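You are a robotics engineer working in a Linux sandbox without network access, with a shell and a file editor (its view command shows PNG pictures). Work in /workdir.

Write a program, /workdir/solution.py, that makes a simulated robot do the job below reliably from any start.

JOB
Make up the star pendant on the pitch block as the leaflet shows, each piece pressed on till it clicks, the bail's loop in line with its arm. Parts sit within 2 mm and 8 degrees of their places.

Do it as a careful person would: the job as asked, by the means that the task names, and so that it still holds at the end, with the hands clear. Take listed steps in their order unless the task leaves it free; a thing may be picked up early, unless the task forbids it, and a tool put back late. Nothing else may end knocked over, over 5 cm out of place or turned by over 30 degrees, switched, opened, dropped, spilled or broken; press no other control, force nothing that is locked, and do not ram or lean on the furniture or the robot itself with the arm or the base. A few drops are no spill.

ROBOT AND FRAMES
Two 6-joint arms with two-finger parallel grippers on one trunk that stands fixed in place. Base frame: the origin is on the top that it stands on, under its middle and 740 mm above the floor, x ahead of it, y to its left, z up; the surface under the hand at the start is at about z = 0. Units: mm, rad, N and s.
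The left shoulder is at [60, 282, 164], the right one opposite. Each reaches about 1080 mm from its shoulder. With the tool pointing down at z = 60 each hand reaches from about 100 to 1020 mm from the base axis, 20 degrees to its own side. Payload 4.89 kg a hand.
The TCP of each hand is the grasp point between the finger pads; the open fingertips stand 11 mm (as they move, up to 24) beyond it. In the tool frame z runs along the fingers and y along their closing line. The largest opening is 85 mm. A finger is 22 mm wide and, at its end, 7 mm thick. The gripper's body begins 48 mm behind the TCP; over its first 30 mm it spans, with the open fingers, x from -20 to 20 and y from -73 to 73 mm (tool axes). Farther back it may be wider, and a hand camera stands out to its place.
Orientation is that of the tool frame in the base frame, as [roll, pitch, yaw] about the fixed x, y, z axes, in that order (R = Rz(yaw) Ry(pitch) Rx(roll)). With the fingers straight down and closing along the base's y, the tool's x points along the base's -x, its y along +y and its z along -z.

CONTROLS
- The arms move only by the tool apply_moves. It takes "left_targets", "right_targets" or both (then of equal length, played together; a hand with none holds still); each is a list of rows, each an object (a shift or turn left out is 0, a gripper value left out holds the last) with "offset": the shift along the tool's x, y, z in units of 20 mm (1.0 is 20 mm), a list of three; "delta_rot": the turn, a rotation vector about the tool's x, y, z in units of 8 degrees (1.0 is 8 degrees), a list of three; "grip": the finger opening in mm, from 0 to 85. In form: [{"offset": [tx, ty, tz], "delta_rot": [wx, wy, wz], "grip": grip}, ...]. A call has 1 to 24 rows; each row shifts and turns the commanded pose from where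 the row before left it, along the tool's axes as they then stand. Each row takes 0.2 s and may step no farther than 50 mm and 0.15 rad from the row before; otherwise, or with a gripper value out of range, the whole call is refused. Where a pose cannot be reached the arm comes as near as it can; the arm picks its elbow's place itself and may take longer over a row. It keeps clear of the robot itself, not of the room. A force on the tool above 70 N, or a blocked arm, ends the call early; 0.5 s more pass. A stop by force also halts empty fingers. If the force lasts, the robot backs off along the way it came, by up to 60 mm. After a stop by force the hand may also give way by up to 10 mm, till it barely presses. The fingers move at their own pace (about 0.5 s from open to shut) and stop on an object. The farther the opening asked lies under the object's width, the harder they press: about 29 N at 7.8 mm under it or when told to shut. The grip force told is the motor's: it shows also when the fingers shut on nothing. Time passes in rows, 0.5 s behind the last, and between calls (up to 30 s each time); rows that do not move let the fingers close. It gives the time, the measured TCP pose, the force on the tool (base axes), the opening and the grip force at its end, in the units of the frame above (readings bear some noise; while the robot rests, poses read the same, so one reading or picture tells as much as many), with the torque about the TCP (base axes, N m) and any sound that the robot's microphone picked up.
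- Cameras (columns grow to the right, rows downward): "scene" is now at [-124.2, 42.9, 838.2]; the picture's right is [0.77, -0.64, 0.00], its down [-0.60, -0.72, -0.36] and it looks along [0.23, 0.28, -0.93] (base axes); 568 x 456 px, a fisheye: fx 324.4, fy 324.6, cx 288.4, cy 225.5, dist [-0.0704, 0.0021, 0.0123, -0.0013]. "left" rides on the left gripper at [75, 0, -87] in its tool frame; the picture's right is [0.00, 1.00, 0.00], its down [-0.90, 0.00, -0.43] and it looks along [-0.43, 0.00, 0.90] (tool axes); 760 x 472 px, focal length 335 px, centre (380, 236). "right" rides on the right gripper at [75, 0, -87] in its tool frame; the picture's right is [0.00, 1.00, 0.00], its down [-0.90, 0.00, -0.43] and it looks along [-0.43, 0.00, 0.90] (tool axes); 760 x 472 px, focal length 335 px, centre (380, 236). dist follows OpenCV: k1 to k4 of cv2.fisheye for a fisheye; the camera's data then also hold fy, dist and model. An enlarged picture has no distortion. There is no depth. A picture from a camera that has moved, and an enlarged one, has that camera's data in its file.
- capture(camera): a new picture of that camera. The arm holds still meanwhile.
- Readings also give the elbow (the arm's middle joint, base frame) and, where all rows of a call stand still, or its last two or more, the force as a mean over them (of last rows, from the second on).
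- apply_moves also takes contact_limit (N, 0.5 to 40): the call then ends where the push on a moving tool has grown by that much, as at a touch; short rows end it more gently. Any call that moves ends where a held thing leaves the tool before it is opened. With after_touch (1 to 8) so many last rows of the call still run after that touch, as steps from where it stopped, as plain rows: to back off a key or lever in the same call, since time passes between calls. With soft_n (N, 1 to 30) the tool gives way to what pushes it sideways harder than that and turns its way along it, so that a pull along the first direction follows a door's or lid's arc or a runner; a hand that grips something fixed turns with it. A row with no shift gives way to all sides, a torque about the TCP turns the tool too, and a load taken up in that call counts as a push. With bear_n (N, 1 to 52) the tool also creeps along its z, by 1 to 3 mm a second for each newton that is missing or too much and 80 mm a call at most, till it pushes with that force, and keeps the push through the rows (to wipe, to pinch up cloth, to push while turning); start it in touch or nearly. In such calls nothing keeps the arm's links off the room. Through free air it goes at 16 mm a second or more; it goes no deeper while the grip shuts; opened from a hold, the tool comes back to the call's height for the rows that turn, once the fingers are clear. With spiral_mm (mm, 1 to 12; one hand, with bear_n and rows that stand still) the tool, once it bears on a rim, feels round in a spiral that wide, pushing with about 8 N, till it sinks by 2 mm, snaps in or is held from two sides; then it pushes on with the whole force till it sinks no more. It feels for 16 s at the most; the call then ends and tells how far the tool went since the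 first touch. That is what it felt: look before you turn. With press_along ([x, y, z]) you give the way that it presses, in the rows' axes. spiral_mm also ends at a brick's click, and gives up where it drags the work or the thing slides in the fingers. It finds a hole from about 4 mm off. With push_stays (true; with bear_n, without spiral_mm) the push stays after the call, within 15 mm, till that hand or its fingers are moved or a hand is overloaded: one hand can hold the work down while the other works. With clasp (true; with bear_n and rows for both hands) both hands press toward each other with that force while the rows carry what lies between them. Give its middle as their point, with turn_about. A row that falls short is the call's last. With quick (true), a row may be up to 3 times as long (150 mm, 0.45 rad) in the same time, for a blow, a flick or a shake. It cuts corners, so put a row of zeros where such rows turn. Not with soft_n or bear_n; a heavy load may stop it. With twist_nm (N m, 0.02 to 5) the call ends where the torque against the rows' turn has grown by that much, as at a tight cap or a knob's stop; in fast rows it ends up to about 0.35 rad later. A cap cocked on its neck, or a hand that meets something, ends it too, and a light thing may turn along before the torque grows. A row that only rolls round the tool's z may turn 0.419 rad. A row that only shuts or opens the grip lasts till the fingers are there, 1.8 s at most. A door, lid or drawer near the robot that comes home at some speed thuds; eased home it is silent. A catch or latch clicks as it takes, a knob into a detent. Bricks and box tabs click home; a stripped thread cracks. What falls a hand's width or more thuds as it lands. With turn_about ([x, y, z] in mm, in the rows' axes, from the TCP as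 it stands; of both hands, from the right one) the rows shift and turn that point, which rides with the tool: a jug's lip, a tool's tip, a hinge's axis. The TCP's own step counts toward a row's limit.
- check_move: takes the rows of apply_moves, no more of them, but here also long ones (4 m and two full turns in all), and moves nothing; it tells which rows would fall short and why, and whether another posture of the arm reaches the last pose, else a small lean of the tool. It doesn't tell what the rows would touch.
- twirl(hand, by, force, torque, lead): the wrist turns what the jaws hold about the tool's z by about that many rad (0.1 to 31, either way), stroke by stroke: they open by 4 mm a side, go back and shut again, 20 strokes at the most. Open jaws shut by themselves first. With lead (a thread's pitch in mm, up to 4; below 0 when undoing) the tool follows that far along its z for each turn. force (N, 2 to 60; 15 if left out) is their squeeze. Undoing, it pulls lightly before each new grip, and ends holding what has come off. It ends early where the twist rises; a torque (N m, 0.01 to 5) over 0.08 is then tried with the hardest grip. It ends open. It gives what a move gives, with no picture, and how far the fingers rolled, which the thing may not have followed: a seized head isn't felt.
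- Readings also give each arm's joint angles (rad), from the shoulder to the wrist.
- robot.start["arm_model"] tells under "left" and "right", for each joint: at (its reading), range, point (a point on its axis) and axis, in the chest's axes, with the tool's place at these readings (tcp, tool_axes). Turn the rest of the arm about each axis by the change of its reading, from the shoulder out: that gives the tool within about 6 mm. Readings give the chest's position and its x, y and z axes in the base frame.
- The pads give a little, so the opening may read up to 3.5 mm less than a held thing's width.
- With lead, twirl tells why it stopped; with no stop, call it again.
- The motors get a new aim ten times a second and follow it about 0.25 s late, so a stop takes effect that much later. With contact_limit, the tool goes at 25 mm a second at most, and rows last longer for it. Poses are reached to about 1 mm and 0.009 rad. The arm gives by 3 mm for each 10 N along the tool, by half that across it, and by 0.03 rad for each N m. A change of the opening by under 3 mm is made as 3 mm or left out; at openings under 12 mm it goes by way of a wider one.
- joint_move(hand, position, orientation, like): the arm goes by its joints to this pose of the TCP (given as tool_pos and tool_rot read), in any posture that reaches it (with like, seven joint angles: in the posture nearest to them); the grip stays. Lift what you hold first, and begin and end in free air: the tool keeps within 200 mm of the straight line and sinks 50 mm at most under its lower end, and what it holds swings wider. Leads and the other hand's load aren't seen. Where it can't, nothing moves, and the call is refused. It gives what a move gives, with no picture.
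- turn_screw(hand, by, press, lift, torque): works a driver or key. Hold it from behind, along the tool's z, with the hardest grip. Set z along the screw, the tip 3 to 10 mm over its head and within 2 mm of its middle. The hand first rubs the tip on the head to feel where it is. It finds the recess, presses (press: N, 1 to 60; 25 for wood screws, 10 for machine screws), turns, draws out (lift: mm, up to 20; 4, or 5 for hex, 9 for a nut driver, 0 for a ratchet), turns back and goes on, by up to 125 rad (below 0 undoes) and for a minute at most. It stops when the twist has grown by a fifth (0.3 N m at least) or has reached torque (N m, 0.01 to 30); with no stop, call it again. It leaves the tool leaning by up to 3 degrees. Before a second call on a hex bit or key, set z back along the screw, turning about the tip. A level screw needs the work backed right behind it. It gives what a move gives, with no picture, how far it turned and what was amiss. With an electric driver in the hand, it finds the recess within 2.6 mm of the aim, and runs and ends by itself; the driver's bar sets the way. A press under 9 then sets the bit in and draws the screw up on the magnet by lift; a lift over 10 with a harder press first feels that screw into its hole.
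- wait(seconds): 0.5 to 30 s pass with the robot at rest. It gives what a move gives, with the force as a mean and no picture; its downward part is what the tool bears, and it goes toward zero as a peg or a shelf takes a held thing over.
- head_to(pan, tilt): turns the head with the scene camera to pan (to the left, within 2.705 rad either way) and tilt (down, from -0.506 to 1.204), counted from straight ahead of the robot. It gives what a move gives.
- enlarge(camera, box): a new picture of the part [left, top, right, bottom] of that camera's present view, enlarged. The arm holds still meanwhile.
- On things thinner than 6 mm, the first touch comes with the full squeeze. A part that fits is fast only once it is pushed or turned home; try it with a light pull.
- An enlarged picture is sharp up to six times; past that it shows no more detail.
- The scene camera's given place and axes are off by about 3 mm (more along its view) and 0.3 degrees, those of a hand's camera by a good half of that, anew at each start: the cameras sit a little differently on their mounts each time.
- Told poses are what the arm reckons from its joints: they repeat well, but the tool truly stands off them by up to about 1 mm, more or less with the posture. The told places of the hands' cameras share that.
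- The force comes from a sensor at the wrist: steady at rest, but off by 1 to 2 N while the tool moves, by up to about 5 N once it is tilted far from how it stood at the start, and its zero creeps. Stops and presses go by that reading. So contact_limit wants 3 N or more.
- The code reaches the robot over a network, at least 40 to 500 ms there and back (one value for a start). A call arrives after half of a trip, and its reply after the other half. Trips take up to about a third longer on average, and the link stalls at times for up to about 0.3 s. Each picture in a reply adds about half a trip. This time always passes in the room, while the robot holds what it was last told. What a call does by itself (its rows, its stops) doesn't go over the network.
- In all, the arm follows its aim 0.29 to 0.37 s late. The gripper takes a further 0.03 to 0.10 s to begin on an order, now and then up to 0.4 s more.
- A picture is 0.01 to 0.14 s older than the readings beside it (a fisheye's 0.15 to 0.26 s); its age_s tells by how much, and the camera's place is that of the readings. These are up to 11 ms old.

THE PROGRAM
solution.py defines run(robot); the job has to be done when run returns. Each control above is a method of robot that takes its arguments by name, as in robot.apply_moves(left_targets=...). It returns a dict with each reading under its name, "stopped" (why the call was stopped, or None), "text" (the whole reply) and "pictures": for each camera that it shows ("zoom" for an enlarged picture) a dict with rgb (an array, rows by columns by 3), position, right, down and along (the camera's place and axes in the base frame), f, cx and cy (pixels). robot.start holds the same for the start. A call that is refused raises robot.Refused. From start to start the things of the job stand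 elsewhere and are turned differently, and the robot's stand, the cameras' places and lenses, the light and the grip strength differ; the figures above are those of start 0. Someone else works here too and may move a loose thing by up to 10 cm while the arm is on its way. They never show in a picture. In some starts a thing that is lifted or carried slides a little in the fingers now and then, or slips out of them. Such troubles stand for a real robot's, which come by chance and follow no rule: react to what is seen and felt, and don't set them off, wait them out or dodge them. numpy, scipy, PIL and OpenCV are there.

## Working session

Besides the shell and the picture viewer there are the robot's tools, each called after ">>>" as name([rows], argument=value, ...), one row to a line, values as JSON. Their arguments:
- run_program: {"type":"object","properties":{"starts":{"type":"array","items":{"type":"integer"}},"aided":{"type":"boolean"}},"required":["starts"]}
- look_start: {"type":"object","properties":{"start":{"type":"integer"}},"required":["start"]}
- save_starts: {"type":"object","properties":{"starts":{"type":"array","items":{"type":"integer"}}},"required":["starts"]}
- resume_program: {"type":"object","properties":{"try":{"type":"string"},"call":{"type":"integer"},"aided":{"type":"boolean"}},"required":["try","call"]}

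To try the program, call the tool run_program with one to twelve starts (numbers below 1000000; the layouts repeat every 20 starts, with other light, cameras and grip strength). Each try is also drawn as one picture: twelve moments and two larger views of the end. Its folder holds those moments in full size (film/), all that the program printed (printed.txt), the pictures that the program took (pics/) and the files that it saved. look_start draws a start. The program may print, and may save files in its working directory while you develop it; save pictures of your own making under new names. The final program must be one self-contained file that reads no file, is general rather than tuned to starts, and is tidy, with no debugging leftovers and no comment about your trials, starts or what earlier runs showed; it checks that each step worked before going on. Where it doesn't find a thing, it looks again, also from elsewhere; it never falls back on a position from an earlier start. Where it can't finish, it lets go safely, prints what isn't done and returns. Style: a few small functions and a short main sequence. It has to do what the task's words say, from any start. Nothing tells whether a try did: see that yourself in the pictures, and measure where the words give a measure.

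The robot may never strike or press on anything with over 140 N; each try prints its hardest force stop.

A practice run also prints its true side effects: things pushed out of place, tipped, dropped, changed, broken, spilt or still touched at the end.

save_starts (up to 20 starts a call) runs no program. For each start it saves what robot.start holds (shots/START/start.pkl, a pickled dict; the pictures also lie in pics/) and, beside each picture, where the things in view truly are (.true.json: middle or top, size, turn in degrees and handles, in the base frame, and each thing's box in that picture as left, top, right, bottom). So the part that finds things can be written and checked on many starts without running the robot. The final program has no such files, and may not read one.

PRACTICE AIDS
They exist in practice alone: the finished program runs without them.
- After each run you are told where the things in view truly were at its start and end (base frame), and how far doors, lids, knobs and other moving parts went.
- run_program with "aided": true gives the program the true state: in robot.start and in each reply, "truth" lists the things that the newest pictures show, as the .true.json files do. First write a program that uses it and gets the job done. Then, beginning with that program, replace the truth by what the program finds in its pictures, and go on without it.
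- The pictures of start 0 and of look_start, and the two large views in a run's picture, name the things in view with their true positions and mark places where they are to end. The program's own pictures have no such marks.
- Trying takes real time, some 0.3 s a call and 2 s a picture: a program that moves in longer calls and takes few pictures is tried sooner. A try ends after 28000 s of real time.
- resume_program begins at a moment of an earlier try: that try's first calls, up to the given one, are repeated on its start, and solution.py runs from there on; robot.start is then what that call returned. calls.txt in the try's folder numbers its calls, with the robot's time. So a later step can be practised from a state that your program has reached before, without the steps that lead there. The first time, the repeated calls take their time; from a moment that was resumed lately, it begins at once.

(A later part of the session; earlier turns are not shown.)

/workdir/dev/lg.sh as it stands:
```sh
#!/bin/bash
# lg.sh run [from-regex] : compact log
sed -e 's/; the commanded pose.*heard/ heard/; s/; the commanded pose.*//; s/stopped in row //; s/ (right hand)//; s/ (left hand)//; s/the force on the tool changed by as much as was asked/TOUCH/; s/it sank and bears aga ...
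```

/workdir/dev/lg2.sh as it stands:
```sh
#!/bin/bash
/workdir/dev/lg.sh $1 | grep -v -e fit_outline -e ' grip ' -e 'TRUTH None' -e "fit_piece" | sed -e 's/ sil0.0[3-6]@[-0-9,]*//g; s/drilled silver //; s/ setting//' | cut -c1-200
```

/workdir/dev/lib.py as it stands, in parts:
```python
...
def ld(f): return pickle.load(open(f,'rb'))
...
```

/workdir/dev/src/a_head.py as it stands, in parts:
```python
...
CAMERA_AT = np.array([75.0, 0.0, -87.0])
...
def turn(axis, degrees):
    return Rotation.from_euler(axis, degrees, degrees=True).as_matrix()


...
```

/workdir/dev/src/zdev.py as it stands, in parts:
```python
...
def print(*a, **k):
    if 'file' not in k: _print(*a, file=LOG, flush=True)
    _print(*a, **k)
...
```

```bash
cd /workdir/dev; ./lg2.sh 018_start207 | grep -v -e ' scan ' -e 'identify' -e 'check:' | head -150
```

```text
 search_outline -> ([270.13 101.53 23.7 -93. ], 0.88)
 search_outline -> ([263.84 270.73 14.3 -84. ], 0.92)
 search_outline -> ([ 253.43 -125.27 6. -90. ], 0.94)
 search_outline -> ([398.51 51.13 0. -8. ], 0.87)
MOUNT right [ 1.76 1.04 -0.96 0.29 0.05 0.04] [270.59 104.55 23.7 -92.62]
MOUNT left [-0.52 -0.1 1.68 0.1 0.21 -0.19] [270.74 103.19 23.7 -92.46]
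#37 t71 measure_star
#41 t79 lift_star
 #44 l {'cl': 3.5} pos [262.9, 271.9, 39.3] F [-0.4, -0.2, -0.1] w 33.8 
#47 t89 lay_star [-0.04 -0.65 25.1 ] -45.12
 #50 l {'cl': 3.5} pos [271.7, 104.5, 55.6] F [-0.5, -0.1, -0.4] w 23.0 
 #51 l {'cl': 3.5} pos [271.9, 104.4, 50.4] F [-0.1, 0.3, 1.3] w 23.0 12: TOUCH 
 #52 l {'bear_n': 15, 'spiral_mm': 2} pos [270.6, 103.7, 47.7] F [-0.3, 0.4, 2.7] w 23.0 4: SANK 
#54 t110 measure_star
=== #60 t120 amethyst (0, 0)
 choose -> ([ 295.03 -166.4 6. ], 22.39, 0, [ 2. 0. 32.02], 20.60)
#73 t134 pick (amethyst, [ 295.03 -166.4 6. ], 0, 0) ([ 295.03 -166.4 6. ], 22.39, 0, [ 2. 0. 32.02], 20.60)
 #77 r {'cl': 3.5} pos [297.4, -165.6, 39.1] F [-0.3, -0.2, 0.3] w 30.2 
#79 t151 press_on right amethyst (0, 0) [ 2.45 -0. 34.69]
 hover -> ([270.11 104.57 24.2 ], 0.15)
 #82 r {'cl': 3.5} pos [273.6, 103.9, 68.0] F [0.1, -0.2, 0.3] w 19.4 
 #83 r {'cl': 3.5} pos [273.2, 104.5, 60.8] F [1.4, 0.4, -0.5] w 19.4 14: TOUCH 
 #84 r {'bear_n': 22, 'spiral_mm': 4} pos [276.9, 101.6, 64.7] F [-0.8, -0.5, 1.0] w 0.0 4: the held thing left the tool heard: snap
=== #86 t168 garnet (0, 25)
 choose -> ([254.36 -22.7 0. ], 89.90, 0, [ 8. 0. 26.5], 12.00)
#100 t187 pick (garnet, [254.36 -22.7 0. ], 0, 0) ([254.36 -22.7 0. ], 89.90, 0, [ 8. 0. 26.5], 12.00)
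 #104 r {'cl': 3.5} pos [255.5, -14.2, 26.7] F [-0.2, 0.4, 0.2] w 22.0 
#106 t203 press_on right garnet (0, 25) [ 8.55 0. 26.68]
 hover -> ([295.53 103.73 24.2 ], -2.77)
 #109 r {'cl': 3.5} pos [304.3, 103.3, 60.1] F [0.0, -0.2, 0.2] w 11.9 
 #110 r {'cl': 3.5} pos [304.4, 103.0, 54.3] F [0.7, 0.2, 0.4] w 11.9 12: TOUCH 
 #111 r {'bear_n': 22, 'spiral_mm': 4} pos [305.8, 102.5, 49.8] F [-0.2, 0.0, 0.8] w 11.9 4: SANK heard: snap
=== #113 t219 garnet (0, -25)
 choose -> ([252.62 -53.29 6. ], 89.97, 0, [ 2. 0. 26.5], 12.00)
#126 t233 pick (garnet, [252.62 -53.29 6. ], 0, 0) ([252.62 -53.29 6. ], 89.97, 0, [ 2. 0. 26.5], 12.00)
 #131 r {'cl': 3.5} pos [252.4, -50.9, 32.5] F [-0.3, -0.2, 0.1] w 22.0 
#133 t251 press_on right garnet (0, -25) [ 2.34 -0. 26.4 ]
 hover -> ([245.43 105.86 24.2 ], 177.33)
 #136 r {'cl': 3.5} pos [242.8, 105.8, 59.9] F [0.2, 0.1, 0.2] w 11.9 
 #137 r {'cl': 3.5} pos [243.1, 105.5, 52.5] F [0.6, -1.3, -0.2] w 11.9 13: TOUCH 
 #138 r {'bear_n': 22, 'spiral_mm': 4} pos [242.9, 105.5, 49.8] F [-0.3, 0.2, 2.0] w 11.9 4: SANK heard: snap
=== #140 t266 turquoise (25, 0)
 choose -> ([ 335.88 -204.29 0. ], -0.05, 0, [ 6. 0. 26.5], 12.00)
#159 t296 pick (turquoise, [ 335.88 -204.29 0. ], 0, 0) ([ 335.88 -204.29 0. ], -0.05, 0, [ 6. 0. 26.5], 12.00)
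 #163 r {'cl': 3.5} pos [342.6, -203.9, 26.8] F [0.1, 0.0, -0.2] w 21.6 
#165 t310 press_on right turquoise (25, 0) [ 6.77 -0. 26.79]
 hover -> ([269.5 79.75 24.2 ], -92.76)
 #168 r {'cl': 3.5} pos [268.8, 72.8, 60.0] F [0.2, 0.0, 0.1] w 11.9 
 #169 r {'cl': 3.5} pos [269.4, 72.8, 52.1] F [0.1, -0.4, 0.3] w 11.9 
 #170 r {'bear_n': 22, 'spiral_mm': 4} pos [270.0, 71.9, 50.2] F [-1.2, 1.5, 1.2] w 11.9 4: SANK heard: snap
=== #172 t330 turquoise (-25, 0)
 choose -> ([ 252.91 -186.92 6. ], 22.42, 0, [ 2. 0. 26.5], 12.00)
#185 t346 pick (turquoise, [ 252.91 -186.92 6. ], 0, 0) ([ 252.91 -186.92 6. ], 22.42, 0, [ 2. 0. 26.5], 12.00)
 #189 r {'cl': 3.5} pos [255.1, -186.2, 32.4] F [-0.3, 0.5, 0.0] w 21.6 
#191 t360 press_on right turquoise (-25, 0) [ 2.3 0. 26.5]
 hover -> ([271.91 129.42 24.2 ], 87.45)
 #194 r {'cl': 3.5} pos [272.4, 131.4, 59.8] F [-0.3, 0.0, 0.2] w 11.9 
 #195 r {'cl': 3.5} pos [272.5, 131.6, 51.4] F [-0.1, 0.1, 0.0] w 11.9 
 #196 r {'bear_n': 22, 'spiral_mm': 4} pos [272.5, 130.9, 49.9] F [-0.1, 0.7, 0.7] w 11.5 4: SANK heard: snap
=== #198 t379 moonstone (0, -41)
 choose -> None
 choose -> ([224.55 -66.32 10.92], 44.94, 0, [ 8. 0. 20.58], 10.68)
#211 t395 pick (moonstone, [222.47 -69.76 10.92], 57.00, 90) ([224.55 -66.32 10.92], 44.94, 0, [ 8. 0. 20.58], 10.68)
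 #215 r {'cl': 3.5} pos [230.4, -61.1, 31.1] F [-0.1, -0.1, -0.1] w 20.5 
#217 t410 carry_aside (moonstone, [222.47 -69.76 10.92], 57.00, 90) ([224.55 -66.32 10.92], 44.94, 0, [ 7.82 0. 20.18], 10.68)
#217 t410 set_down right [ 7.82 0. 20.18] 4.92 -140.00 0
 #222 r {'cl': 3.5} pos [374.8, -314.3, 24.4] F [-0.1, 0.4, 0.7] w 10.1 15: TOUCH 
 choose -> ([ 382.4 -308.24 4.92], 36.00, 0, [-9.7 0. 21.17], 9.85)
#239 t446 pick (moonstone, [ 385.63 -305.89 4.92], 216.00, 90) ([ 382.4 -308.24 4.92], 36.00, 0, [-9.7 0. 21.17], 9.85)
 #243 r {'cl': 3.5} pos [374.4, -313.8, 25.7] F [-0.2, 0.3, 0.6] w 19.4 
#245 t464 stand_up (moonstone, [ 385.63 -305.89 4.92], 216.00, 90) ([ 382.4 -308.24 4.92], 36.00, 0, [-9.76 -0. 20.81], 9.85)
#245 t464 set_down right [-9.76 -0. 20.81] 5.34
 #249 r {'cl': 3.5} pos [394.3, -316.6, 22.0] F [0.5, 1.6, 1.6] w 9.7 17: TOUCH 
 choose -> ([ 382.86 -310.76 0. ], -7.56, 0, [ 2. 0. 26.49], 9.85)
#265 t495 pick (moonstone, [ 382.86 -310.76 0. ], 0, 0) ([ 382.86 -310.76 0. ], -7.56, 0, [ 2. 0. 26.49], 9.85)
 #269 r {'cl': 3.5} pos [385.8, -310.5, 27.2] F [0.1, 0.1, 0.2] w 19.4 
#271 t511 press_on right moonstone (0, -41) [ 2.93 -0. 27.09]
 hover -> ([229.55 106.17 24.2 ], 177.47)
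 #275 r {'cl': 3.5} pos [227.0, 105.4, 61.1] F [0.0, 0.2, 0.7] w 10.1 
 #276 r {'cl': 3.5} pos [227.1, 107.0, 55.1] F [0.4, -0.1, 0.6] w 10.1 12: TOUCH 
 #277 r {'bear_n': 22, 'spiral_mm': 4} pos [228.2, 106.0, 50.6] F [0.5, 0.2, 1.7] w 10.1 4: SANK heard: snap
=== #279 t530 ball (0, 41)
 choose -> None
 choose -> ([375.21 -18.63 4.92], -7.59, 0, [-3. 0. 20.67], 9.71)
#304 t571 pick (ball, [373.79 -14.86 4.57], 291, 85) ([375.21 -18.63 4.92], -7.59, 0, [-3. 0. 20.67], 9.71)
 #308 r {'cl': 3.5} pos [372.3, -18.3, 25.3] F [0.0, -0.2, 0.0] w 20.2 
#310 t584 carry_aside (ball, [373.79 -14.86 4.57], 291, 85) ([375.21 -18.63 4.92], -7.59, 0, [-2.84 0. 20.38], 9.71)
#310 t584 set_down right [-2.84 0. 20.38] 4.83 -88.59 0
 #316 r {'cl': 3.5} pos [380.1, -307.4, 24.4] F [0.2, 0.3, 0.8] w 9.7 15: TOUCH 
 choose -> ([ 374.08 -313.32 0. ], -7.59, 0, [ 2. 0. 26.09], 9.85)
#332 t617 pick (ball, [ 374.08 -313.32 0. ], 0, 0) ([ 374.08 -313.32 0. ], -7.59, 0, [ 2. 0. 26.09], 9.85)
 #336 r {'cl': 3.5} pos [376.3, -313.4, 25.5] F [-0.1, -0.2, 0.2] w 20.5 
#338 t634 press_on right ball (0, 41) [ 2.31 -0. 25.49]
 hover -> ([311.72 102.94 24.2 ], -2.73)
 #341 r {'cl': 3.5} pos [313.4, 103.6, 59.1] F [0.1, -0.6, 0.6] w 9.7 
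 #342 r {'cl': 3.5} pos [313.7, 102.1, 51.9] F [0.6, -0.1, 0.6] w 9.7 13: TOUCH 
 #343 r {'bear_n': 22, 'spiral_mm': 4} pos [319.5, 106.2, 48.5] F [1.1, 2.0, 7.4] w 9.4 
#345 t663 press_top right ball (0, 41)
 hover -> ([310.2 104.38 24.2 ], -2.13)
 #350 r {'cl': 3.5} pos [316.7, 100.3, 56.6] F [0.6, -0.7, 2.9] w 0.0 
 #351 r {'bear_n': 36} pos [318.4, 100.5, 55.4] F [-0.3, -10.6, 36.9] w 0.0 
Trying again: the ball did not click
#352 t676 free_hands
 choose -> ([ 334.44 -121.91 0. ], -0.08, 0, [ 7. 0. 26.09], 9.85)
#379 t716 pick (ball, [ 334.44 -121.91 0. ], 0, 0) ([ 334.44 -121.91 0. ], -0.08, 0, [ 7. 0. 26.09], 9.85)
 #383 r {'cl': 3.5} pos [340.8, -121.8, 25.6] F [-0.1, -0.3, 0.2] w 20.2 
#385 t732 press_on right ball (0, 41) [ 6.26 -0. 25.6 ]
 hover -> ([309.8 104.71 24.2 ], -1.80)
 #388 r {'cl': 3.5} pos [316.5, 104.4, 58.6] F [-0.2, 0.0, 0.0] w 10.1 
 #389 r {'cl': 3.5} pos [316.2, 104.5, 53.2] F [0.1, 0.5, 0.2] w 10.1 12: TOUCH 
 #390 r {'bear_n': 22, 'spiral_mm': 4} pos [316.4, 101.2, 52.8] F [-1.1, 1.0, 0.9] w 10.1 4: SANK 
Trying again: the ball did not go into its place
#390 t746 free_hands
#392 t749 set_down right [ 0. 0. 24.5] 10
 #398 r {'cl': 3.5} pos [379.6, -309.8, 28.9] F [0.1, 0.4, 0.5] w 10.1 24: TOUCH 
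 choose -> ([ 374.3 -306.91 0. ], 157.42, 0, [ 8. 0. 26.09], 9.85)
#414 t782 pick (ball, [ 374.3 -306.91 0. ], 0, 0) ([ 374.3 -306.91 0. ], 157.42, 0, [ 8. 0. 26.09], 9.85)
 #419 r {'cl': 3.5} pos [367.3, -303.3, 25.6] F [0.2, 0.5, 0.2] w 13.7 
#421 t804 press_on right ball (0, 41) [ 7.85 0. 25.6 ]
 hover -> ([310.28 104.29 24.2 ], -2.67)
 #426 r {'cl': 3.5} pos [318.1, 104.5, 58.7] F [0.2, 0.3, 0.2] w 10.1 
 #427 r {'cl': 3.5} pos [318.3, 104.8, 54.0] F [0.0, 0.0, 0.2] w 10.1 11: TOUCH 
 #428 r {'bear_n': 22, 'spiral_mm': 4} pos [319.4, 103.2, 49.0] F [0.9, 1.3, 0.8] w 9.7 4: SANK heard: snap
=== #430 t825 ball (41, 0)
 choose -> ([316.64 -21.63 0. ], 89.94, 0, [ 7. 0. 26.09], 9.85)
#444 t845 pick (ball, [316.64 -21.63 0. ], 0, 0) ([316.64 -21.63 0. ], 89.94, 0, [ 7. 0. 26.09], 9.85)
 #448 r {'cl': 3.5} pos [316.1, -14.5, 25.7] F [0.5, 0.4, 0.1] w 19.4 
#450 t862 press_on right ball (41, 0) [ 7.13 -0. 25.6 ]
 hover -> ([267.33 64.53 24.2 ], -92.46)
 #454 r {'cl': 3.5} pos [266.9, 58.0, 59.0] F [0.1, 0.0, 0.0] w 9.7 
 #455 r {'cl': 3.5} pos [267.0, 58.1, 53.4] F [0.2, 0.2, 0.5] w 9.7 12: TOUCH 
 #456 r {'bear_n': 22, 'spiral_mm': 4} pos [267.1, 56.1, 48.7] F [0.7, 0.4, 1.8] w 9.7 4: SANK heard: snap
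=== #458 t882 ball (-41, 0)
 choose -> ([288.54 -20.33 0. ], 89.92, 0, [ 6. 0. 26.09], 9.85)
#471 t898 pick (ball, [288.54 -20.33 0. ], 0, 0) ([288.54 -20.33 0. ], 89.92, 0, [ 6. 0. 26.09], 9.85)
 #476 r {'cl': 3.5} pos [288.7, -14.5, 26.3] F [0.0, 0.3, 0.4] w 20.5 
#478 t920 press_on right ball (-41, 0) [ 5.76 0. 26.32]
 hover -> ([270.61 147.19 24.2 ], 87.72)
 #481 r {'cl': 3.5} pos [272.1, 152.9, 59.3] F [0.3, 0.2, 0.2] w 9.4 
 #482 r {'cl': 3.5} pos [270.8, 153.3, 53.4] F [0.7, 0.2, 1.0] w 9.4 14: TOUCH 
 #483 r {'bear_n': 22, 'spiral_mm': 4} pos [271.2, 153.0, 49.6] F [0.4, 1.0, 1.4] w 9.4 4: SANK heard: snap
=== #485 t933 ball (0, -56)
 choose -> ([ 385.85 -309.65 0. ], -7.58, 0, [ 2. 0. 26.09], 9.85)
#500 t952 pick (ball, [ 385.85 -309.65 0. ], 0, 0) ([ 385.85 -309.65 0. ], -7.58, 0, [ 2. 0. 26.09], 9.85)
 #504 r {'cl': 3.5} pos [387.5, -309.7, 25.4] F [0.1, 0.0, 0.4] w 19.4 
#506 t970 press_on right ball (0, -56) [ 1.69 -0. 25.4 ]
 hover -> ([212.31 108.14 24.2 ], 177.63)
 #510 r {'cl': 3.5} pos [211.0, 108.6, 58.2] F [0.2, 0.1, 0.4] w 9.7 
 #511 r {'cl': 3.5} pos [210.8, 108.5, 51.6] F [0.0, 0.3, 0.4] w 9.7 14: TOUCH 
 #512 r {'bear_n': 22, 'spiral_mm': 4} pos [199.4, 115.4, 48.6] F [1.2, -1.9, 8.6] w 9.7 
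```

```bash
cd /workdir/dev; ./lg.sh 018_start207 | grep -e 'identify' | grep -v 'TRUTH None' | cut -c1-220 | head -40; ./lg2.sh 018_start207 | grep -v -e ' scan ' -e 'identify' -e 'check:' | sed -n 150,200p
```

```text
#72 identify amethyst [ 295.78 -166.15 6. ] -> (amethyst, [ 295.03 -166.4 6. ], 0, 0) TRUTH ('amethyst', [295.0, -167.0, 15.0], -159.0, 0)
#99 identify garnet [254.61 -22.4 0. ] -> (garnet, [254.36 -22.7 0. ], 0, 0) TRUTH ('garnet setting', [255.0, -24.0, 6.0], -87.0, 0)
#125 identify garnet [252.87 -52.79 6. ] -> (garnet, [252.62 -53.29 6. ], 0, 0) TRUTH ('garnet setting', [253.0, -54.0, 12.0], -151.0, 0)
#158 identify turquoise [ 334.94 -205.04 0. ] -> (turquoise, [ 335.88 -204.29 0. ], 0, 0) TRUTH ('turquoise setting', [336.0, -205.0, 6.0], -127.0, 0)
#184 identify turquoise [ 251.81 -187.72 6. ] -> (turquoise, [ 252.91 -186.92 6. ], 0, 0) TRUTH ('turquoise setting', [253.0, -188.0, 12.0], -90.0, 0)
#210 identify silver [225.32 -65.04 6. ] -> (moonstone, [222.47 -69.76 10.92], 57.00, 90) TRUTH ('moonstone setting', [226.0, -65.0, 11.0], -33.0, 90)
#238 identify silver [ 378.47 -310.14 0. ] -> (moonstone, [ 385.63 -305.89 4.92], 216.00, 90) TRUTH ('moonstone setting', [381.0, -310.0, 5.0], 126.0, 90)
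#264 identify silver [ 381.81 -310.96 0. ] -> (moonstone, [ 382.86 -310.76 0. ], 0, 0) TRUTH ('moonstone setting', [383.0, -311.0, 6.0], -10.0, 0)
#292 identify silver [266.33 -94.07 6. ] -> (bail, [272.3 -94.49 11.44], 178.50, 101) TRUTH ('bail', [262.0, -95.0, 9.0], -133.0, 101)
#303 identify silver [375.36 -19.1 0. ] -> (ball, [373.79 -14.86 4.57], 291, 85) TRUTH ('drilled silver ball', [376.0, -20.0, 5.0], 11.0, 85)
#331 identify silver [ 372.43 -312.87 0. ] -> (ball, [ 374.08 -313.32 0. ], 0, 0) TRUTH ('drilled silver ball', [374.0, -314.0, 4.0], 13.0, 164)
#366 identify silver [326.52 104.47 23.7 ] -> None TRUTH ('drilled silver ball', [319.0, 106.0, 28.0], 17.0, 164)
#378 identify silver [ 334.59 -122.76 0. ] -> (ball, [ 334.44 -121.91 0. ], 0, 0) TRUTH ('drilled silver ball', [335.0, -123.0, 4.0], 49.0, 0)
#413 identify silver [ 374.1 -307.46 0. ] -> (ball, [ 374.3 -306.91 0. ], 0, 0) TRUTH ('drilled silver ball', [375.0, -307.0, 4.0], 29.0, 0)
#443 identify silver [316.39 -22.13 0. ] -> (ball, [316.64 -21.63 0. ], 0, 0) TRUTH ('drilled silver ball', [317.0, -23.0, 4.0], -33.0, 0)
#470 identify silver [288.04 -20.38 0. ] -> (ball, [288.54 -20.33 0. ], 0, 0) TRUTH ('drilled silver ball', [289.0, -21.0, 4.0], -155.0, 0)
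#499 identify silver [ 383.9 -310.1 0. ] -> (ball, [ 385.85 -309.65 0. ], 0, 0) TRUTH ('drilled silver ball', [386.0, -310.0, 4.0], 2.0, 133)
#536 identify silver [219.62 106.83 23.7 ] -> None TRUTH ('moonstone setting', [230.0, 106.0, 30.0], 176.0, 0)
#545 identify silver [202.1 114.88 23.7 ] -> (ball, [202.4 115.43 23.7 ], 0, 0) TRUTH ('drilled silver ball', [203.0, 114.0, 28.0], -165.0, 164)
#581 identify silver [210.19 107.44 23.7 ] -> None TRUTH ('drilled silver ball', [220.0, 108.0, 28.0], -109.0, 147)
#658 identify silver [267.94 54.08 23.7 ] -> None TRUTH ('drilled silver ball', [269.0, 63.0, 28.0], 151.0, 0)
#667 identify silver [266.17 -94.01 6. ] -> (bail, [272.14 -94.26 11.44], 180.00, 101) TRUTH ('bail', [262.0, -95.0, 9.0], -133.0, 101)
#800 identify silver [320.21 103.29 23.7 ] -> (ball, [311.41 103.99 23.7 ], 0, 0) TRUTH ('drilled silver ball', [312.0, 103.0, 28.0], -128.0, 0)
#818 identify silver [210.73 107.55 23.7 ] -> None TRUTH ('drilled silver ball', [220.0, 108.0, 28.0], -109.0, 147)
#836 identify silver [269.5 72. 23.7] -> (ball, [269.05 64.2 23.7 ], 0, 0) TRUTH ('turquoise setting', [270.0, 79.0, 30.0], 140.0, 0)
#1222 identify silver [267.93 53.92 23.7 ] -> None TRUTH ('drilled silver ball', [269.0, 63.0, 28.0], 151.0, 0)
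#1231 identify silver [266.63 -94.64 6. ] -> (bail, [272.25 -94.24 11.44], 180.00, 101) TRUTH ('bail', [262.0, -95.0, 9.0], -133.0, 101)
#1330 identify silver [320.07 103.23 23.7 ] -> (ball, [311.27 103.98 23.7 ], 0, 0) TRUTH ('drilled silver ball', [312.0, 103.0, 28.0], -128.0, 0)
#1339 identify silver [210.59 107.97 23.7 ] -> None TRUTH ('drilled silver ball', [220.0, 108.0, 28.0], -109.0, 147)
#1746 identify silver [266.36 -94.45 6. ] -> (bail, [272.38 -94.3 11.44], 180.00, 101) TRUTH ('bail', [262.0, -95.0, 9.0], -133.0, 101)
#1840 identify silver [267.79 53.81 23.7 ] -> None TRUTH ('drilled silver ball', [269.0, 63.0, 28.0], 151.0, 0)
#1849 identify silver [266.12 -94.29 6. ] -> (bail, [272.23 -94.21 11.44], 181.50, 101) TRUTH ('bail', [262.0, -95.0, 9.0], -133.0, 101)
#1959 identify silver [320.49 102.75 23.7 ] -> None TRUTH ('drilled silver ball', [312.0, 103.0, 28.0], -128.0, 0)
#1968 identify silver [210.54 107.49 23.7 ] -> None TRUTH ('drilled silver ball', [220.0, 108.0, 28.0], -109.0, 147)
#2125 identify silver [268.06 54.49 23.7 ] -> None TRUTH ('drilled silver ball', [269.0, 63.0, 28.0], 151.0, 0)
#2134 identify silver [266.32 -94.6 6. ] -> (bail, [272.23 -94.12 11.44], 181.50, 101) TRUTH ('bail', [262.0, -95.0, 9.0], -133.0, 101)
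#2229 identify silver [320.3 103.11 23.7 ] -> (ball, [311.5 104.01 23.7 ], 0, 0) TRUTH ('drilled silver ball', [312.0, 103.0, 28.0], -128.0, 0)
#2238 identify silver [210.31 107.38 23.7 ] -> None TRUTH ('drilled silver ball', [220.0, 108.0, 28.0], -109.0, 147)
#2406 identify silver [266.3 -94.51 6. ] -> (bail, [272.32 -95.01 11.44], 180.00, 101) TRUTH ('bail', [262.0, -95.0, 9.0], -133.0, 101)
#2512 identify silver [319.76 103.22 23.7 ] -> (ball, [311.21 104.17 23.7 ], 0, 0) TRUTH ('drilled silver ball', [312.0, 103.0, 28.0], -128.0, 0)
 #512 r {'bear_n': 22, 'spiral_mm': 4} pos [199.4, 115.4, 48.6] F [1.2, -1.9, 8.6] w 9.7 
#514 t1001 press_top right ball (0, -56)
 hover -> ([214.15 107. 24.2 ], 177.97)
 #519 r {'cl': 3.5} pos [208.7, 111.4, 57.4] F [0.2, -0.2, 1.1] w 0.0 15: TOUCH 
 #520 r {'bear_n': 36} pos [210.2, 113.4, 56.5] F [0.5, -3.3, 34.5] w 0.0 
Trying again: the ball did not click
#521 t1014 free_hands
 choose -> ([202.4 115.43 23.7 ], 134.92, 0, [ 2. 0. 26.09], 9.85)
#546 t1047 pick (ball, [202.4 115.43 23.7 ], 0, 0) ([202.4 115.43 23.7 ], 134.92, 0, [ 2. 0. 26.09], 9.85)
 #550 r {'cl': 3.5} pos [201.5, 117.4, 50.5] F [0.2, 0.3, 0.0] w 14.0 
#552 t1066 press_on right ball (0, -56) [ 1.9 0. 26.81]
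 hover -> ([213.98 106.83 24.2 ], 178.25)
 #555 r {'cl': 3.5} pos [212.0, 106.7, 60.1] F [-0.3, 0.1, 0.0] w 9.7 
 #556 r {'cl': 3.5} pos [211.9, 106.5, 53.7] F [0.2, -0.3, 0.6] w 9.7 15: TOUCH 
 #557 r {'bear_n': 22, 'spiral_mm': 4} pos [213.3, 110.3, 50.4] F [0.8, -0.8, 1.6] w 9.7 4: SANK 
#559 t1090 press_top right ball (0, -56)
 hover -> ([213.6 107.09 24.2 ], 177.72)
 #564 r {'cl': 3.5} pos [207.9, 111.2, 57.3] F [-0.1, 0.1, 1.0] w 0.0 14: TOUCH 
 #565 r {'bear_n': 36} pos [209.0, 115.9, 55.2] F [-3.2, 4.7, 35.1] w 0.0 
Trying again: the ball did not click
#566 t1103 free_hands
Trying again: no loose ball was found
#1732 t2224 free_hands
Trying again: the right hand did not get where it was sent
#2056 t2596 free_hands
Trying again: the right hand did not get where it was sent
#2336 t2888 free_hands
Trying again: no loose ball was found
#3391 t3928 free_hands
Trying again: the right hand did not get where it was sent
#3784 t4367 free_hands
Trying again: no loose ball was found
#4880 t5468 free_hands
Trying again: no loose ball was found
#6094 t6702 free_hands
Trying again: no loose ball was found
#7278 t7892 free_hands
Trying again: the right hand did not get where it was sent
#7661 t8308 free_hands
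Trying again: no loose ball was found
#8755 t9414 free_hands
Stopped: the ball could not be fitted
Not fitted: ball, bail
calls 8759 sim 9425s real 19262s
```

```bash
cd /workdir/dev; ./lg2.sh 018_start213 | grep -v -e ' scan ' -e 'identify' -e 'check:' | sed -n 10,175p | cut -c1-170
```

```text
#47 t96 lay_star [ 0.66 0.19 25.5 ] -44.96
 #50 l {'cl': 3.5} pos [269.4, 122.9, 56.3] F [0.1, -0.1, -0.8] w 23.1 
 #51 l {'cl': 3.5} pos [269.6, 123.0, 49.3] F [0.0, -0.5, -0.9] w 23.1 13: TOUCH 
 #52 l {'bear_n': 15, 'spiral_mm': 2} pos [268.8, 123.4, 48.0] F [0.3, 0.3, 0.6] w 23.1 4: SANK 
#54 t114 measure_star
=== #60 t125 amethyst (0, 0)
 choose -> ([278.09 -73. 6. ], 37.35, 0, [ 2. 0. 32.02], 20.60)
#73 t141 pick (amethyst, [278.09 -73. 6. ], 0, 0) ([278.09 -73. 6. ], 37.35, 0, [ 2. 0. 32.02], 20.60)
 #77 r {'cl': 3.5} pos [280.3, -72.0, 43.4] F [-0.3, 0.3, 1.5] w 30.0 11: TOUCH 
Trying again: the fingers met something above the amethyst
#78 t155 free_hands
 choose -> ([265.6 -45.32 6. ], 29.87, 0, [ 0. 0. 32.02], 20.60)
#93 t173 pick (amethyst, [265.6 -45.32 6. ], 0, 0) ([265.6 -45.32 6. ], 29.87, 0, [ 0. 0. 32.02], 20.60)
 #97 r {'cl': 3.5} pos [265.6, -45.3, 38.0] F [-0.1, 1.0, 0.5] w 30.0 
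#99 t192 press_on right amethyst (0, 0) [-0.14 -0. 32. ]
 hover -> ([268.02 124.61 24.2 ], -0.31)
 #102 r {'cl': 3.5} pos [268.0, 125.1, 65.1] F [0.4, 0.7, 0.9] w 20.4 
 #103 r {'cl': 3.5} pos [268.0, 124.7, 61.7] F [0.8, 0.8, 1.2] w 20.4 10: TOUCH 
 #104 r {'bear_n': 22, 'spiral_mm': 4} pos [269.3, 123.8, 54.3] F [-0.2, 0.9, -0.1] w 20.4 4: SANK heard: snap
=== #106 t208 garnet (0, 25)
 choose -> ([253.11 -10.9 6. ], 29.86, 0, [ 2. 0. 26.5], 12.00)
#119 t223 pick (garnet, [253.11 -10.9 6. ], 0, 0) ([253.11 -10.9 6. ], 29.86, 0, [ 2. 0. 26.5], 12.00)
 #123 r {'cl': 3.5} pos [254.3, -10.2, 33.4] F [-0.5, 0.4, 1.0] w 22.4 
#125 t240 press_on right garnet (0, 25) [ 1.52 0. 27.59]
 hover -> ([293.18 120.88 24.2 ], -9.05)
 #128 r {'cl': 3.5} pos [294.2, 120.3, 61.0] F [0.1, 0.3, -0.2] w 12.0 
 #129 r {'cl': 3.5} pos [294.6, 120.2, 54.4] F [0.8, 0.4, 1.5] w 12.0 12: TOUCH 
 #130 r {'bear_n': 22, 'spiral_mm': 4} pos [296.8, 118.8, 50.2] F [0.5, 0.3, 1.2] w 12.0 4: SANK heard: snap
=== #132 t259 garnet (0, -25)
 choose -> ([158.64 11.88 0. ], 89.83, 0, [ 2. 0. 26.5], 12.00)
#145 t275 pick (garnet, [158.64 11.88 0. ], 0, 0) ([158.64 11.88 0. ], 89.83, 0, [ 2. 0. 26.5], 12.00)
 #149 r {'cl': 3.5} pos [158.6, 14.3, 30.8] F [0.6, 0.9, 1.7] w 15.6 11: TOUCH 
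Trying again: the fingers met something above the garnet
#150 t286 free_hands
 choose -> ([158.91 11.97 0. ], -7.67, 0, [ 2. 0. 26.5], 12.00)
#165 t306 pick (garnet, [158.91 11.97 0. ], 0, 0) ([158.91 11.97 0. ], -7.67, 0, [ 2. 0. 26.5], 12.00)
 #169 r {'cl': 3.5} pos [160.7, 11.4, 26.7] F [-0.1, 0.7, 0.3] w 21.6 
#171 t322 press_on right garnet (0, -25) [ 1.86 0. 26.6 ]
 hover -> ([244.44 128.01 24.2 ], 171.00)
 #175 r {'cl': 3.5} pos [242.3, 128.4, 60.0] F [-0.3, 0.1, 0.2] w 12.0 
 #176 r {'cl': 3.5} pos [242.2, 128.4, 53.7] F [-0.9, 0.1, 0.6] w 12.0 11: TOUCH 
 #177 r {'bear_n': 22, 'spiral_mm': 4} pos [242.7, 128.0, 48.3] F [-0.8, 0.2, 2.2] w 11.6 4: SANK 
#179 t341 press_top right garnet (0, -25)
 hover -> ([244.25 128.48 24.2 ], 170.98)
 #184 r {'cl': 3.5} pos [239.4, 133.2, 60.8] F [-0.1, -0.1, 1.2] w 0.0 14: TOUCH 
 #185 r {'bear_n': 36} pos [239.5, 133.9, 59.4] F [-4.8, -5.5, 36.3] w 0.0 
 #186 r pos [239.3, 133.5, 74.3] F [-0.3, 0.0, -0.1] w 0.0 heard: snap
=== #186 t355 turquoise (25, 0)
 choose -> ([ 270.1 -119.82 6. ], 37.36, 0, [ 2. 0. 26.5], 12.00)
#200 t375 pick (turquoise, [ 270.1 -119.82 6. ], 0, 0) ([ 270.1 -119.82 6. ], 37.36, 0, [ 2. 0. 26.5], 12.00)
 #204 r {'cl': 3.5} pos [271.3, -118.8, 32.4] F [-0.3, -0.1, 0.8] w 22.0 
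#206 t392 press_on right turquoise (25, 0) [ 1.57 -0. 26.3 ]
 hover -> ([265.12 99.97 24.2 ], -99.06)
 #209 r {'cl': 3.5} pos [265.3, 98.9, 59.8] F [-0.1, -0.1, 0.5] w 12.0 
 #210 r {'cl': 3.5} pos [265.8, 98.4, 54.0] F [-0.3, -0.2, 0.8] w 12.0 13: TOUCH 
 #211 r {'bear_n': 22, 'spiral_mm': 4} pos [265.0, 96.8, 48.8] F [-0.2, 0.0, 3.2] w 11.6 4: SANK 
#213 t410 press_top right turquoise (25, 0)
 hover -> ([265.3 100.03 24.2 ], -98.97)
 #218 r {'cl': 3.5} pos [261.5, 95.1, 60.8] F [0.2, 0.0, 1.1] w 0.0 14: TOUCH 
 #219 r {'bear_n': 36} pos [262.4, 95.5, 59.4] F [-4.3, -8.6, 37.3] w 0.0 
Trying again: the turquoise did not click
#220 t424 free_hands
 choose -> ([265.48 100.26 23.7 ], 82.36, 0, [ 0. 0. 26.5], 12.00)
#235 t447 pick (turquoise, [265.48 100.26 23.7 ], 0, 0) ([265.48 100.26 23.7 ], 82.36, 0, [ 0. 0. 26.5], 12.00)
 #239 r {'cl': 3.5} pos [265.6, 100.3, 51.3] F [-0.8, 0.4, 0.2] w 16.0 
#241 t461 press_on right turquoise (25, 0) [ 0.2 0. 27.7]
 hover -> ([265.3 100.02 24.2 ], -98.63)
 #245 r {'cl': 3.5} pos [265.2, 100.5, 61.3] F [-0.1, 0.6, 0.1] w 11.6 
 #246 r {'cl': 3.5} pos [265.1, 99.6, 54.5] F [0.1, 1.2, 0.3] w 11.6 14: TOUCH 
 #247 r {'bear_n': 22, 'spiral_mm': 4} pos [265.6, 97.8, 49.1] F [0.1, 0.4, 4.3] w 11.6 4: SANK 
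#249 t483 press_top right turquoise (25, 0)
 hover -> ([265.34 99.78 24.2 ], -98.85)
 #254 r {'cl': 3.5} pos [260.3, 95.0, 60.8] F [-0.3, -0.2, 1.6] w 0.0 14: TOUCH 
 #255 r {'bear_n': 36} pos [260.9, 95.5, 58.9] F [-4.3, -3.1, 34.7] w 0.0 heard: snap
=== #256 t497 turquoise (-25, 0)
 choose -> ([285.8 6.83 6. ], -90.13, 0, [ 4. 0. 26.5], 12.00)
#269 t515 pick (turquoise, [285.8 6.83 6. ], 0, 0) ([285.8 6.83 6. ], -90.13, 0, [ 4. 0. 26.5], 12.00)
 #274 r {'cl': 3.5} pos [285.9, 2.9, 31.5] F [-0.3, 0.6, 0.3] w 16.0 
#276 t536 press_on right turquoise (-25, 0) [ 3.93 -0. 25.5 ]
 hover -> ([273.04 149.47 24.2 ], 81.02)
 #280 r {'cl': 3.5} pos [273.8, 153.5, 58.5] F [0.4, 0.8, 0.0] w 11.6 
 #281 r {'cl': 3.5} pos [273.9, 153.3, 53.4] F [0.4, 1.2, 0.4] w 11.6 11: TOUCH 
 #282 r {'bear_n': 22, 'spiral_mm': 4} pos [273.9, 152.3, 48.9] F [-0.8, -0.4, 3.4] w 11.6 4: SANK 
#284 t556 press_top right turquoise (-25, 0)
 hover -> ([273.29 149.41 24.2 ], 80.77)
 #289 r {'cl': 3.5} pos [277.9, 155.1, 60.9] F [-0.3, 0.4, 1.2] w 0.0 14: TOUCH 
 #290 r {'bear_n': 36} pos [278.5, 155.8, 59.0] F [-3.6, -3.6, 35.6] w 0.0 heard: snap
=== #291 t570 moonstone (0, -41)
 choose -> ([228.19 -7.97 10.92], -93.00, 0, [-9.7 0. 21.17], 9.85)
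#304 t588 pick (moonstone, [227.98 -11.97 10.92], 87.00, 90) ([228.19 -7.97 10.92], -93.00, 0, [-9.7 0. 21.17], 9.85)
 #309 r {'cl': 3.5} pos [228.6, 1.2, 32.7] F [0.1, 1.0, 0.2] w 14.0 
#311 t609 stand_up (moonstone, [227.98 -11.97 10.92], 87.00, 90) ([228.19 -7.97 10.92], -93.00, 0, [-9.14 -0. 21.8 ], 9.85)
#311 t609 set_down right [-9.14 -0. 21.8 ] 5.34
 #315 r {'cl': 3.5} pos [395.3, -317.9, 22.9] F [2.2, 1.8, -0.6] w 9.6 12: TOUCH 
 choose -> ([ 382.91 -310.47 0. ], -7.64, 0, [ 2. 0. 26.49], 9.85)
#331 t642 pick (moonstone, [ 382.91 -310.47 0. ], 0, 0) ([ 382.91 -310.47 0. ], -7.64, 0, [ 2. 0. 26.49], 9.85)
 #335 r {'cl': 3.5} pos [385.1, -310.6, 25.4] F [0.3, 0.6, 0.8] w 20.0 
#337 t659 press_on right moonstone (0, -41) [ 2.19 -0. 25.3 ]
 hover -> ([228.75 130.98 24.2 ], 170.48)
 #341 r {'cl': 3.5} pos [227.5, 131.3, 58.9] F [0.8, 0.4, 0.3] w 10.0 
 #342 r {'cl': 3.5} pos [226.1, 131.8, 52.6] F [0.5, 0.4, 0.8] w 10.0 13: TOUCH 
 #343 r {'bear_n': 22, 'spiral_mm': 4} pos [226.1, 129.7, 48.4] F [0.6, 0.6, 2.2] w 10.0 4: SANK 
#345 t683 press_top right moonstone (0, -41)
 hover -> ([228.4 130.56 24.2 ], 171.43)
 #350 r {'cl': 3.5} pos [223.0, 135.1, 60.7] F [0.1, 0.4, 1.1] w 0.0 15: TOUCH 
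 #351 r {'bear_n': 36} pos [224.3, 136.8, 58.9] F [-3.7, -3.5, 35.8] w 0.0 
Trying again: the moonstone did not click
#352 t697 free_hands
Trying again: no loose moonstone was found
#1278 t1874 free_hands
 choose -> None
 choose -> None
#1345 t1944 nudge (moonstone, [ -1.42 -40.17 4.92], 0.00, 90)
Trying again: the right hand did not get where it was sent
#1348 t1957 free_hands
 choose -> None
 choose -> None
#2166 t2958 nudge (moonstone, [ 1.44 -39.73 4.92], 1.50, 90)
Trying again: the right hand did not get where it was sent
#2170 t2974 free_hands
 choose -> None
 choose -> None
#2211 t3000 nudge (moonstone, [ -1.31 -39.81 4.92], 0.00, 90)
Trying again: the right hand did not get where it was sent
#2214 t3013 free_hands
 choose -> None
 choose -> None
#2249 t3035 nudge (moonstone, [ -1.52 -39.86 4.92], 1.50, 90)
Trying again: the right hand did not get where it was sent
#2252 t3046 free_hands
 choose -> None
 choose -> None
#2287 t3068 nudge (moonstone, [ -1.64 -40.05 4.92], 0.00, 90)
Trying again: the right hand did not get where it was sent
#2290 t3079 free_hands
 choose -> None
 choose -> None
#2328 t3100 nudge (moonstone, [ 1.8 -40.22 4.92], 1.50, 90)
Trying again: the right hand did not get where it was sent
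#2331 t3113 free_hands
 choose -> None
 choose -> None
#3138 t4101 nudge (moonstone, [ -1.57 -40.15 4.92], 0.00, 90)
Trying again: the right hand did not get where it was sent
#3141 t4114 free_hands
 choose -> None
 choose -> None
#3815 t5024 nudge (moonstone, [ 382.44 -127.88 4.92], 175.50, 90)
 #3820 r {'cl': 4} pos [374.6, -127.1, 53.9] F [0.8, 0.4, 2.0] w 0.0 3: TOUCH 
 #3821 r {'cl': 3.5} pos [373.9, -127.1, 49.2] F [1.0, 0.4, 2.5] w 0.0 16: TOUCH 
 #3822 r {'cl': 10} pos [356.5, -140.4, 49.1] F [1.1, 0.7, 2.6] w 0.0 
 choose -> None
 choose -> None
#3861 t5063 nudge (moonstone, [ -0.71 -39.74 4.92], 0.00, 90)
Trying again: the right hand did not get where it was sent
#3864 t5075 free_hands
Stopped: the moonstone could not be fitted
Not fitted: moonstone, ball, ball, ball, ball, bail
calls 3868 sim 5083s real 9322s
```

```bash
cd /workdir/dev; cat > r9.py <<'E'
from lib import *
for f in sorted(glob.glob('/workdir/runs/00[1-9]_start*/*.pkl'))[:400:9]:
    d=ld(f)
    if not isinstance(d,dict) or 'pictures' not in d or 'right_tool_pos' not in d: continue
    for c,p in d['pictures'].items():
        for s in ('left','right'):
            R=Rotation.from_euler('xyz',d[s+'_tool_rot']).as_matrix(); o=R.T@(np.array(p['position'])-d[s+'_tool_pos'])
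            if np.linalg.norm(o-CAMERA_AT)<15: print(f[14:],c,s,o,np.round(d[s+'_tool_rot'],2))
E
python r9.py | head -30; ls /workdir/runs | tail -30; tail -40 /workdir/runs/018_start213/printed.txt | cut -c1-200; ls /workdir/runs/018_start213 | grep -v '\.pk$'
```

```text
014_start16
014_start18
014_start3
014_start7
014_start9
015_start0
015_start1
016_start101
016_start107
016_start111
016_start112
016_start113
016_start119
016_start121
016_start127
016_start141
016_start147
017_start19
018_start200
018_start201
018_start203
018_start205
018_start207
018_start209
018_start211
018_start212
018_start213
018_start216
018_start218
018_start219
Trying again: the fingers met something above the amethyst
Trying again: the fingers met something above the garnet
Trying again: the turquoise did not click
Trying again: the moonstone did not click
Trying again: no loose moonstone was found
Trying again: the right hand did not get where it was sent
Trying again: the right hand did not get where it was sent
Trying again: the right hand did not get where it was sent
Trying again: the right hand did not get where it was sent
Trying again: the right hand did not get where it was sent
Trying again: the right hand did not get where it was sent
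Trying again: the right hand did not get where it was sent
Trying again: the right hand did not get where it was sent
Stopped: the moonstone could not be fitted
Not fitted: moonstone, ball, ball, ball, ball, bail
calls 3868 sim 5083s real 9322s
calls.txt
film
film.png
log.txt
pics
printed.txt
solution.py
```

```bash
cd /workdir/dev; cat > r9.py <<'E'
from lib import *
n=0
for f in sorted(glob.glob('/workdir/runs/0*_start*/*.pkl')):
    d=ld(f)
    if not isinstance(d,dict) or 'pictures' not in d: continue
    if n==0: print(list(d)); 
    n+=1
    if 'right_tool_pos' not in d: continue
    for c,p in d['pictures'].items():
        for s in ('left','right'):
            R=Rotation.from_euler('xyz',d[s+'_tool_rot']).as_matrix(); o=R.T@(np.array(p['position'])-d[s+'_tool_pos'])
            if np.linalg.norm(o-CAMERA_AT)<15: print(f[14:],c,s,o,np.round(d[s+'_tool_rot'],2))
for f in sorted(glob.glob('/workdir/shots/*/start.pkl'))[:6]:
    d=ld(f)
    for s in ('left','right'):
        p=d['pictures'][s]; R=Rotation.from_euler('xyz',d[s+'_tool_rot']).as_matrix(); print(f,s,R.T@(np.array(p['position'])-d[s+'_tool_pos']))
E
python r9.py | head -50; ls /workdir/runs/018_start213/pics | head; head -c 700 /workdir/runs/018_start213/pics/$(ls /workdir/runs/018_start213/pics | grep json | sed -n 5p); sed -n 1,12p /workdir/runs/018_start213/calls.txt | cut -c1-200
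```

```text
['stopped', 'text', 'taken', 'truth', 'pictures']
/workdir/shots/0/start.pkl left [ 75.02  -0.09 -87.95]
/workdir/shots/0/start.pkl right [ 76.1   -0.69 -86.5 ]
/workdir/shots/1/start.pkl left [ 74.92  -0.07 -88.15]
/workdir/shots/1/start.pkl right [ 75.6   -0.68 -86.4 ]
/workdir/shots/10/start.pkl left [ 75.    -0.08 -88.1 ]
/workdir/shots/10/start.pkl right [ 75.7   -0.49 -86.6 ]
/workdir/shots/11/start.pkl left [ 74.9   -0.12 -88.5 ]
/workdir/shots/11/start.pkl right [ 75.85   0.66 -86.7 ]
/workdir/shots/12/start.pkl left [ 75.3   -0.11 -88.4 ]
/workdir/shots/12/start.pkl right [ 74.3   0.9 -86.4]
/workdir/shots/13/start.pkl left [ 75.3   -0.43 -88.4 ]
/workdir/shots/13/start.pkl right [ 75.3   1.3 -86.1]
000_left.json
000_left.png
000_right.json
000_right.png
000_scene.json
000_scene.png
006_zoom.json
006_zoom.png
009_zoom.json
009_zoom.png
{"position": [268.0, 125.9, 253.4], "right": [-0.0024, 1.0, 0.0002], "down": [0.9824, 0.0023, 0.1871], "along": [0.1871, 0.0007, -0.9824], "f": 604.0, "cx": 380.0, "cy": 349.5, "age_s": 0.045}1 1.8 s apply_moves
2 3.3 s apply_moves
3 5.7 s apply_moves
4 9.4 s apply_moves
5 9.6 s enlarge
6 17.7 s apply_moves
7 18.0 s enlarge
8 22.1 s apply_moves
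9 22.3 s enlarge
10 25.8 s apply_moves
11 26.0 s enlarge
12 29.5 s apply_moves
```

```bash
cd /workdir/dev; cat > r9.py <<'E'
from lib import *
for k in sorted(int(x) for x in os.listdir('/workdir/shots')):
    d=ld(f'/workdir/shots/{k}/start.pkl'); out=[k]
    for s in ('left','right'):
        p=d['pictures'][s]; R=Rotation.from_euler('xyz',d[s+'_tool_rot']).as_matrix()
        A=np.column_stack([p['right'],p['down'],p['along']]); N=R@turn("y", -25.5) @ turn("z", 90)
        out+=[np.array(d[s+'_tool_pos']),np.array(p['position'])-d[s+'_tool_pos']-R@CAMERA_AT,Rotation.from_matrix(A@N.T).as_rotvec(degrees=True)]
    print(*out)
d=ld(glob.glob('/workdir/runs/00[456]_start*/topz.pkl')[0]); print(d['text'][:600],d['taken'])
E
python r9.py
```

```text
0 [625.1 286.6 330.5] [-0.03 -0.09  0.95] [-0.04  0.1   0.  ] [ 508.6 -237.5  351. ] [-1.1  -0.69 -0.5 ] [-0.05  0.05  0.  ]
1 [546.9 125.1 320.9] [ 0.07 -0.07  1.15] [-0.02  0.06  0.07] [ 594.7 -298.7  256.9] [-0.6  -0.68 -0.6 ] [-0.01 -0.02  0.02]
2 [508.6 236.4 337. ] [-0.3   0.37  1.3 ] [-0.07 -0.07  0.01] [ 518.3 -214.9  338.7] [ 1.    0.62 -0.4 ] [-0.03 -0.06  0.06]
3 [561.1  -1.  339. ] [-0.    0.28  1.6 ] [ 0.02 -0.01 -0.04] [ 543.1 -506.8  295.5] [ 0.87 -0.91 -0.25] [ 0.08  0.08 -0.03]
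4 [582.  252.2 277.5] [-0.53 -0.01  1.25] [ 0.08  0.13 -0.11] [ 666.7 -286.   247.6] [-1.2   0.23 -0.7 ] [ 0.08  0.09 -0.  ]
5 [566.3 250.3 281.6] [-0.2  0.3  1.8] [-0.1 -0.   0. ] [ 535.6 -167.2  323.2] [-1.37  1.21 -0.95] [-0.08 -0.04  0.06]
6 [639.7 157.8 257.5] [-0.3  -0.13  1.6 ] [-0.06  0.04  0.01] [ 671.7 -308.   265.1] [-0.2   1.11 -0.5 ] [-0.07  0.05  0.05]
7 [521.  208.3 267.3] [ 0.37 -0.12  1.65] [-0.01  0.02 -0.02] [ 545.6 -269.   316.6] [-0.9  -0.92 -0.6 ] [ 0.04 -0.01  0.02]
8 [663.8 393.1 255.7] [ 0.1  -0.27  1.5 ] [ 0.1  -0.   -0.05] [ 542.9 -142.2  261.3] [-1.4   0.51 -0.7 ] [-0.01  0.01 -0.06]
9 [474.  300.5 318.7] [-0.4  -0.48  1.4 ] [-0.03 -0.02 -0.01] [ 590.7 -250.7  267.4] [-0.9   0.89 -0.8 ] [-0.03 -0.01  0.02]
10 [668.  326.2 252. ] [-0.   -0.08  1.1 ] [ 0.02 -0.03  0.08] [ 513.6 -225.9  256. ] [-0.7  -0.49 -0.4 ] [ 0.02 -0.01  0.04]
11 [525.4 195.5 330.1] [ 0.1  -0.12  1.5 ] [-0.04  0.05  0.04] [ 650.3 -294.   288.2] [-0.85  0.66 -0.3 ] [-0.09  0.08  0.02]
12 [486.  280.8 329.4] [-0.3  -0.11  1.4 ] [-0.07 -0.04  0.11] [ 533.6 -173.5  332.5] [ 0.7  0.9 -0.6] [-0.1   0.03  0.01]
13 [517.6 217.  264.7] [-0.3  -0.43  1.4 ] [0.07 0.01 0.  ] [ 534.3 -171.9  336.8] [-0.3  1.3 -0.9] [ 0.05  0.01 -0.07]
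14 [546.4 130.  336.1] [-0.13  0.13  1.25] [-0.07  0.11 -0.08] [ 639.1 -348.3  253.4] [ 0.8   0.58 -0.3 ] [-0.08  0.1  -0.02]
15 [556.8 297.8 337.8] [-0.03 -0.21  1.35] [-0.02  0.12 -0.07] [ 635.3 -259.5  251.2] [-1.1  -0.07 -0.4 ] [-0.08  0.1  -0.07]
16 [539.9 152.7 331.3] [ 0.2  -0.11  1.7 ] [ 0.07 -0.14  0.12] [ 514.4 -224.6  345.2] [-1.13 -1.11 -0.75] [ 0.1  -0.06  0.02]
17 [505.  245.2 323.9] [ 0.02 -0.19  1.35] [0.01 0.05 0.03] [ 584.7 -269.7  274.2] [-0.6  1.2 -0.4] [0.08 0.08 0.09]
18 [490.1 273.4 330.4] [-0.3   0.08  1.7 ] [ 0.03 -0.01 -0.04] [ 531.1 -179.5  323.6] [ 1.23  0.42 -0.35] [-0.05 -0.06 -0.02]
19 [545.9 131.6 299. ] [-0.43  0.06  1.15] [-0.02  0.06  0.01] [ 548.1 -377.1  294. ] [ 0.07  1.28 -0.55] [-0.04  0.1  -0.06]Traceback (most recent call last):
  File "/workdir/dev/r9.py", line 9, in <module>
    d=ld(glob.glob('/workdir/runs/00[456]_start*/topz.pkl')[0]); print(d['text'][:600],d['taken'])
                                                                                       ~^^^^^^^^^
KeyError: 'taken'
```

>>> save_starts(starts=[200,203,207,209,211,213,218,219])

```text
shots/200: start.pkl, pics/000_scene.true.json, pics/000_right.true.json, pics/000_left.true.json
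shots/203: start.pkl, pics/000_scene.true.json, pics/000_right.true.json, pics/000_left.true.json
shots/207: start.pkl, pics/000_scene.true.json, pics/000_right.true.json, pics/000_left.true.json
shots/209: start.pkl, pics/000_scene.true.json, pics/000_right.true.json, pics/000_left.true.json
shots/211: start.pkl, pics/000_scene.true.json, pics/000_right.true.json, pics/000_left.true.json
shots/213: start.pkl, pics/000_scene.true.json, pics/000_right.true.json, pics/000_left.true.json
shots/218: start.pkl, pics/000_scene.true.json, pics/000_right.true.json, pics/000_left.true.json
shots/219: start.pkl, pics/000_scene.true.json, pics/000_right.true.json, pics/000_left.true.json
```

```bash
cd /workdir/dev; python r9.py 2>/dev/null | tail -8
```

```text
200 [528.  189.6 302.6] [-0.1   0.32  1.5 ] [-0.1   0.05  0.01] [ 517.6 -216.4  336.4] [ 0.5  -0.93 -0.5 ] [-0.08  0.06 -0.06]
203 [657.   83.4 255.9] [0.1  0.21 1.1 ] [ 0.04 -0.01  0.08] [ 462.4 -443.6  339.9] [ 0.16 -1.07 -0.47] [-0.02  0.01  0.11]
207 [548.1 118.7 347.8] [-0.1  -0.21  1.6 ] [-0.11 -0.02 -0.09] [ 469.4 -307.5  267.1] [-0.83  0.8  -0.35] [-0.05  0.01 -0.02]
209 [642.8 295.4 301.2] [-0.2  -0.08  1.4 ] [-0.05 -0.03  0.  ] [ 542.2 -141.7  315.4] [ 1.3  -0.03 -0.5 ] [-0.04 -0.01 -0.01]
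211 [526.9 193.4 344.9] [-0.4   0.09  1.4 ] [-0.1  -0.03  0.03] [ 606.9 -246.7  257.3] [ 1.17  0.58 -0.65] [-0.01  0.05 -0.08]
213 [629.1 302.5 245.7] [-0.2   0.18  1.1 ] [ 0.09 -0.08 -0.07] [ 609.8 -254.   331.5] [-0.3   0.82 -0.3 ] [ 0.12 -0.05  0.  ]
218 [580.5 291.  309.5] [-0.    0.25  1.1 ] [ 0.05  0.08 -0.04] [ 505.  -244.6  244.1] [ 0.   -0.51 -0.5 ] [-0.01  0.06  0.04]
219 [461.9 108.7 274.8] [0.   0.31 1.5 ] [-0.07 -0.01 -0.07] [ 564.  -428.1  306.1] [ 1.1   0.42 -0.6 ] [ 0.    0.02 -0.05]
```

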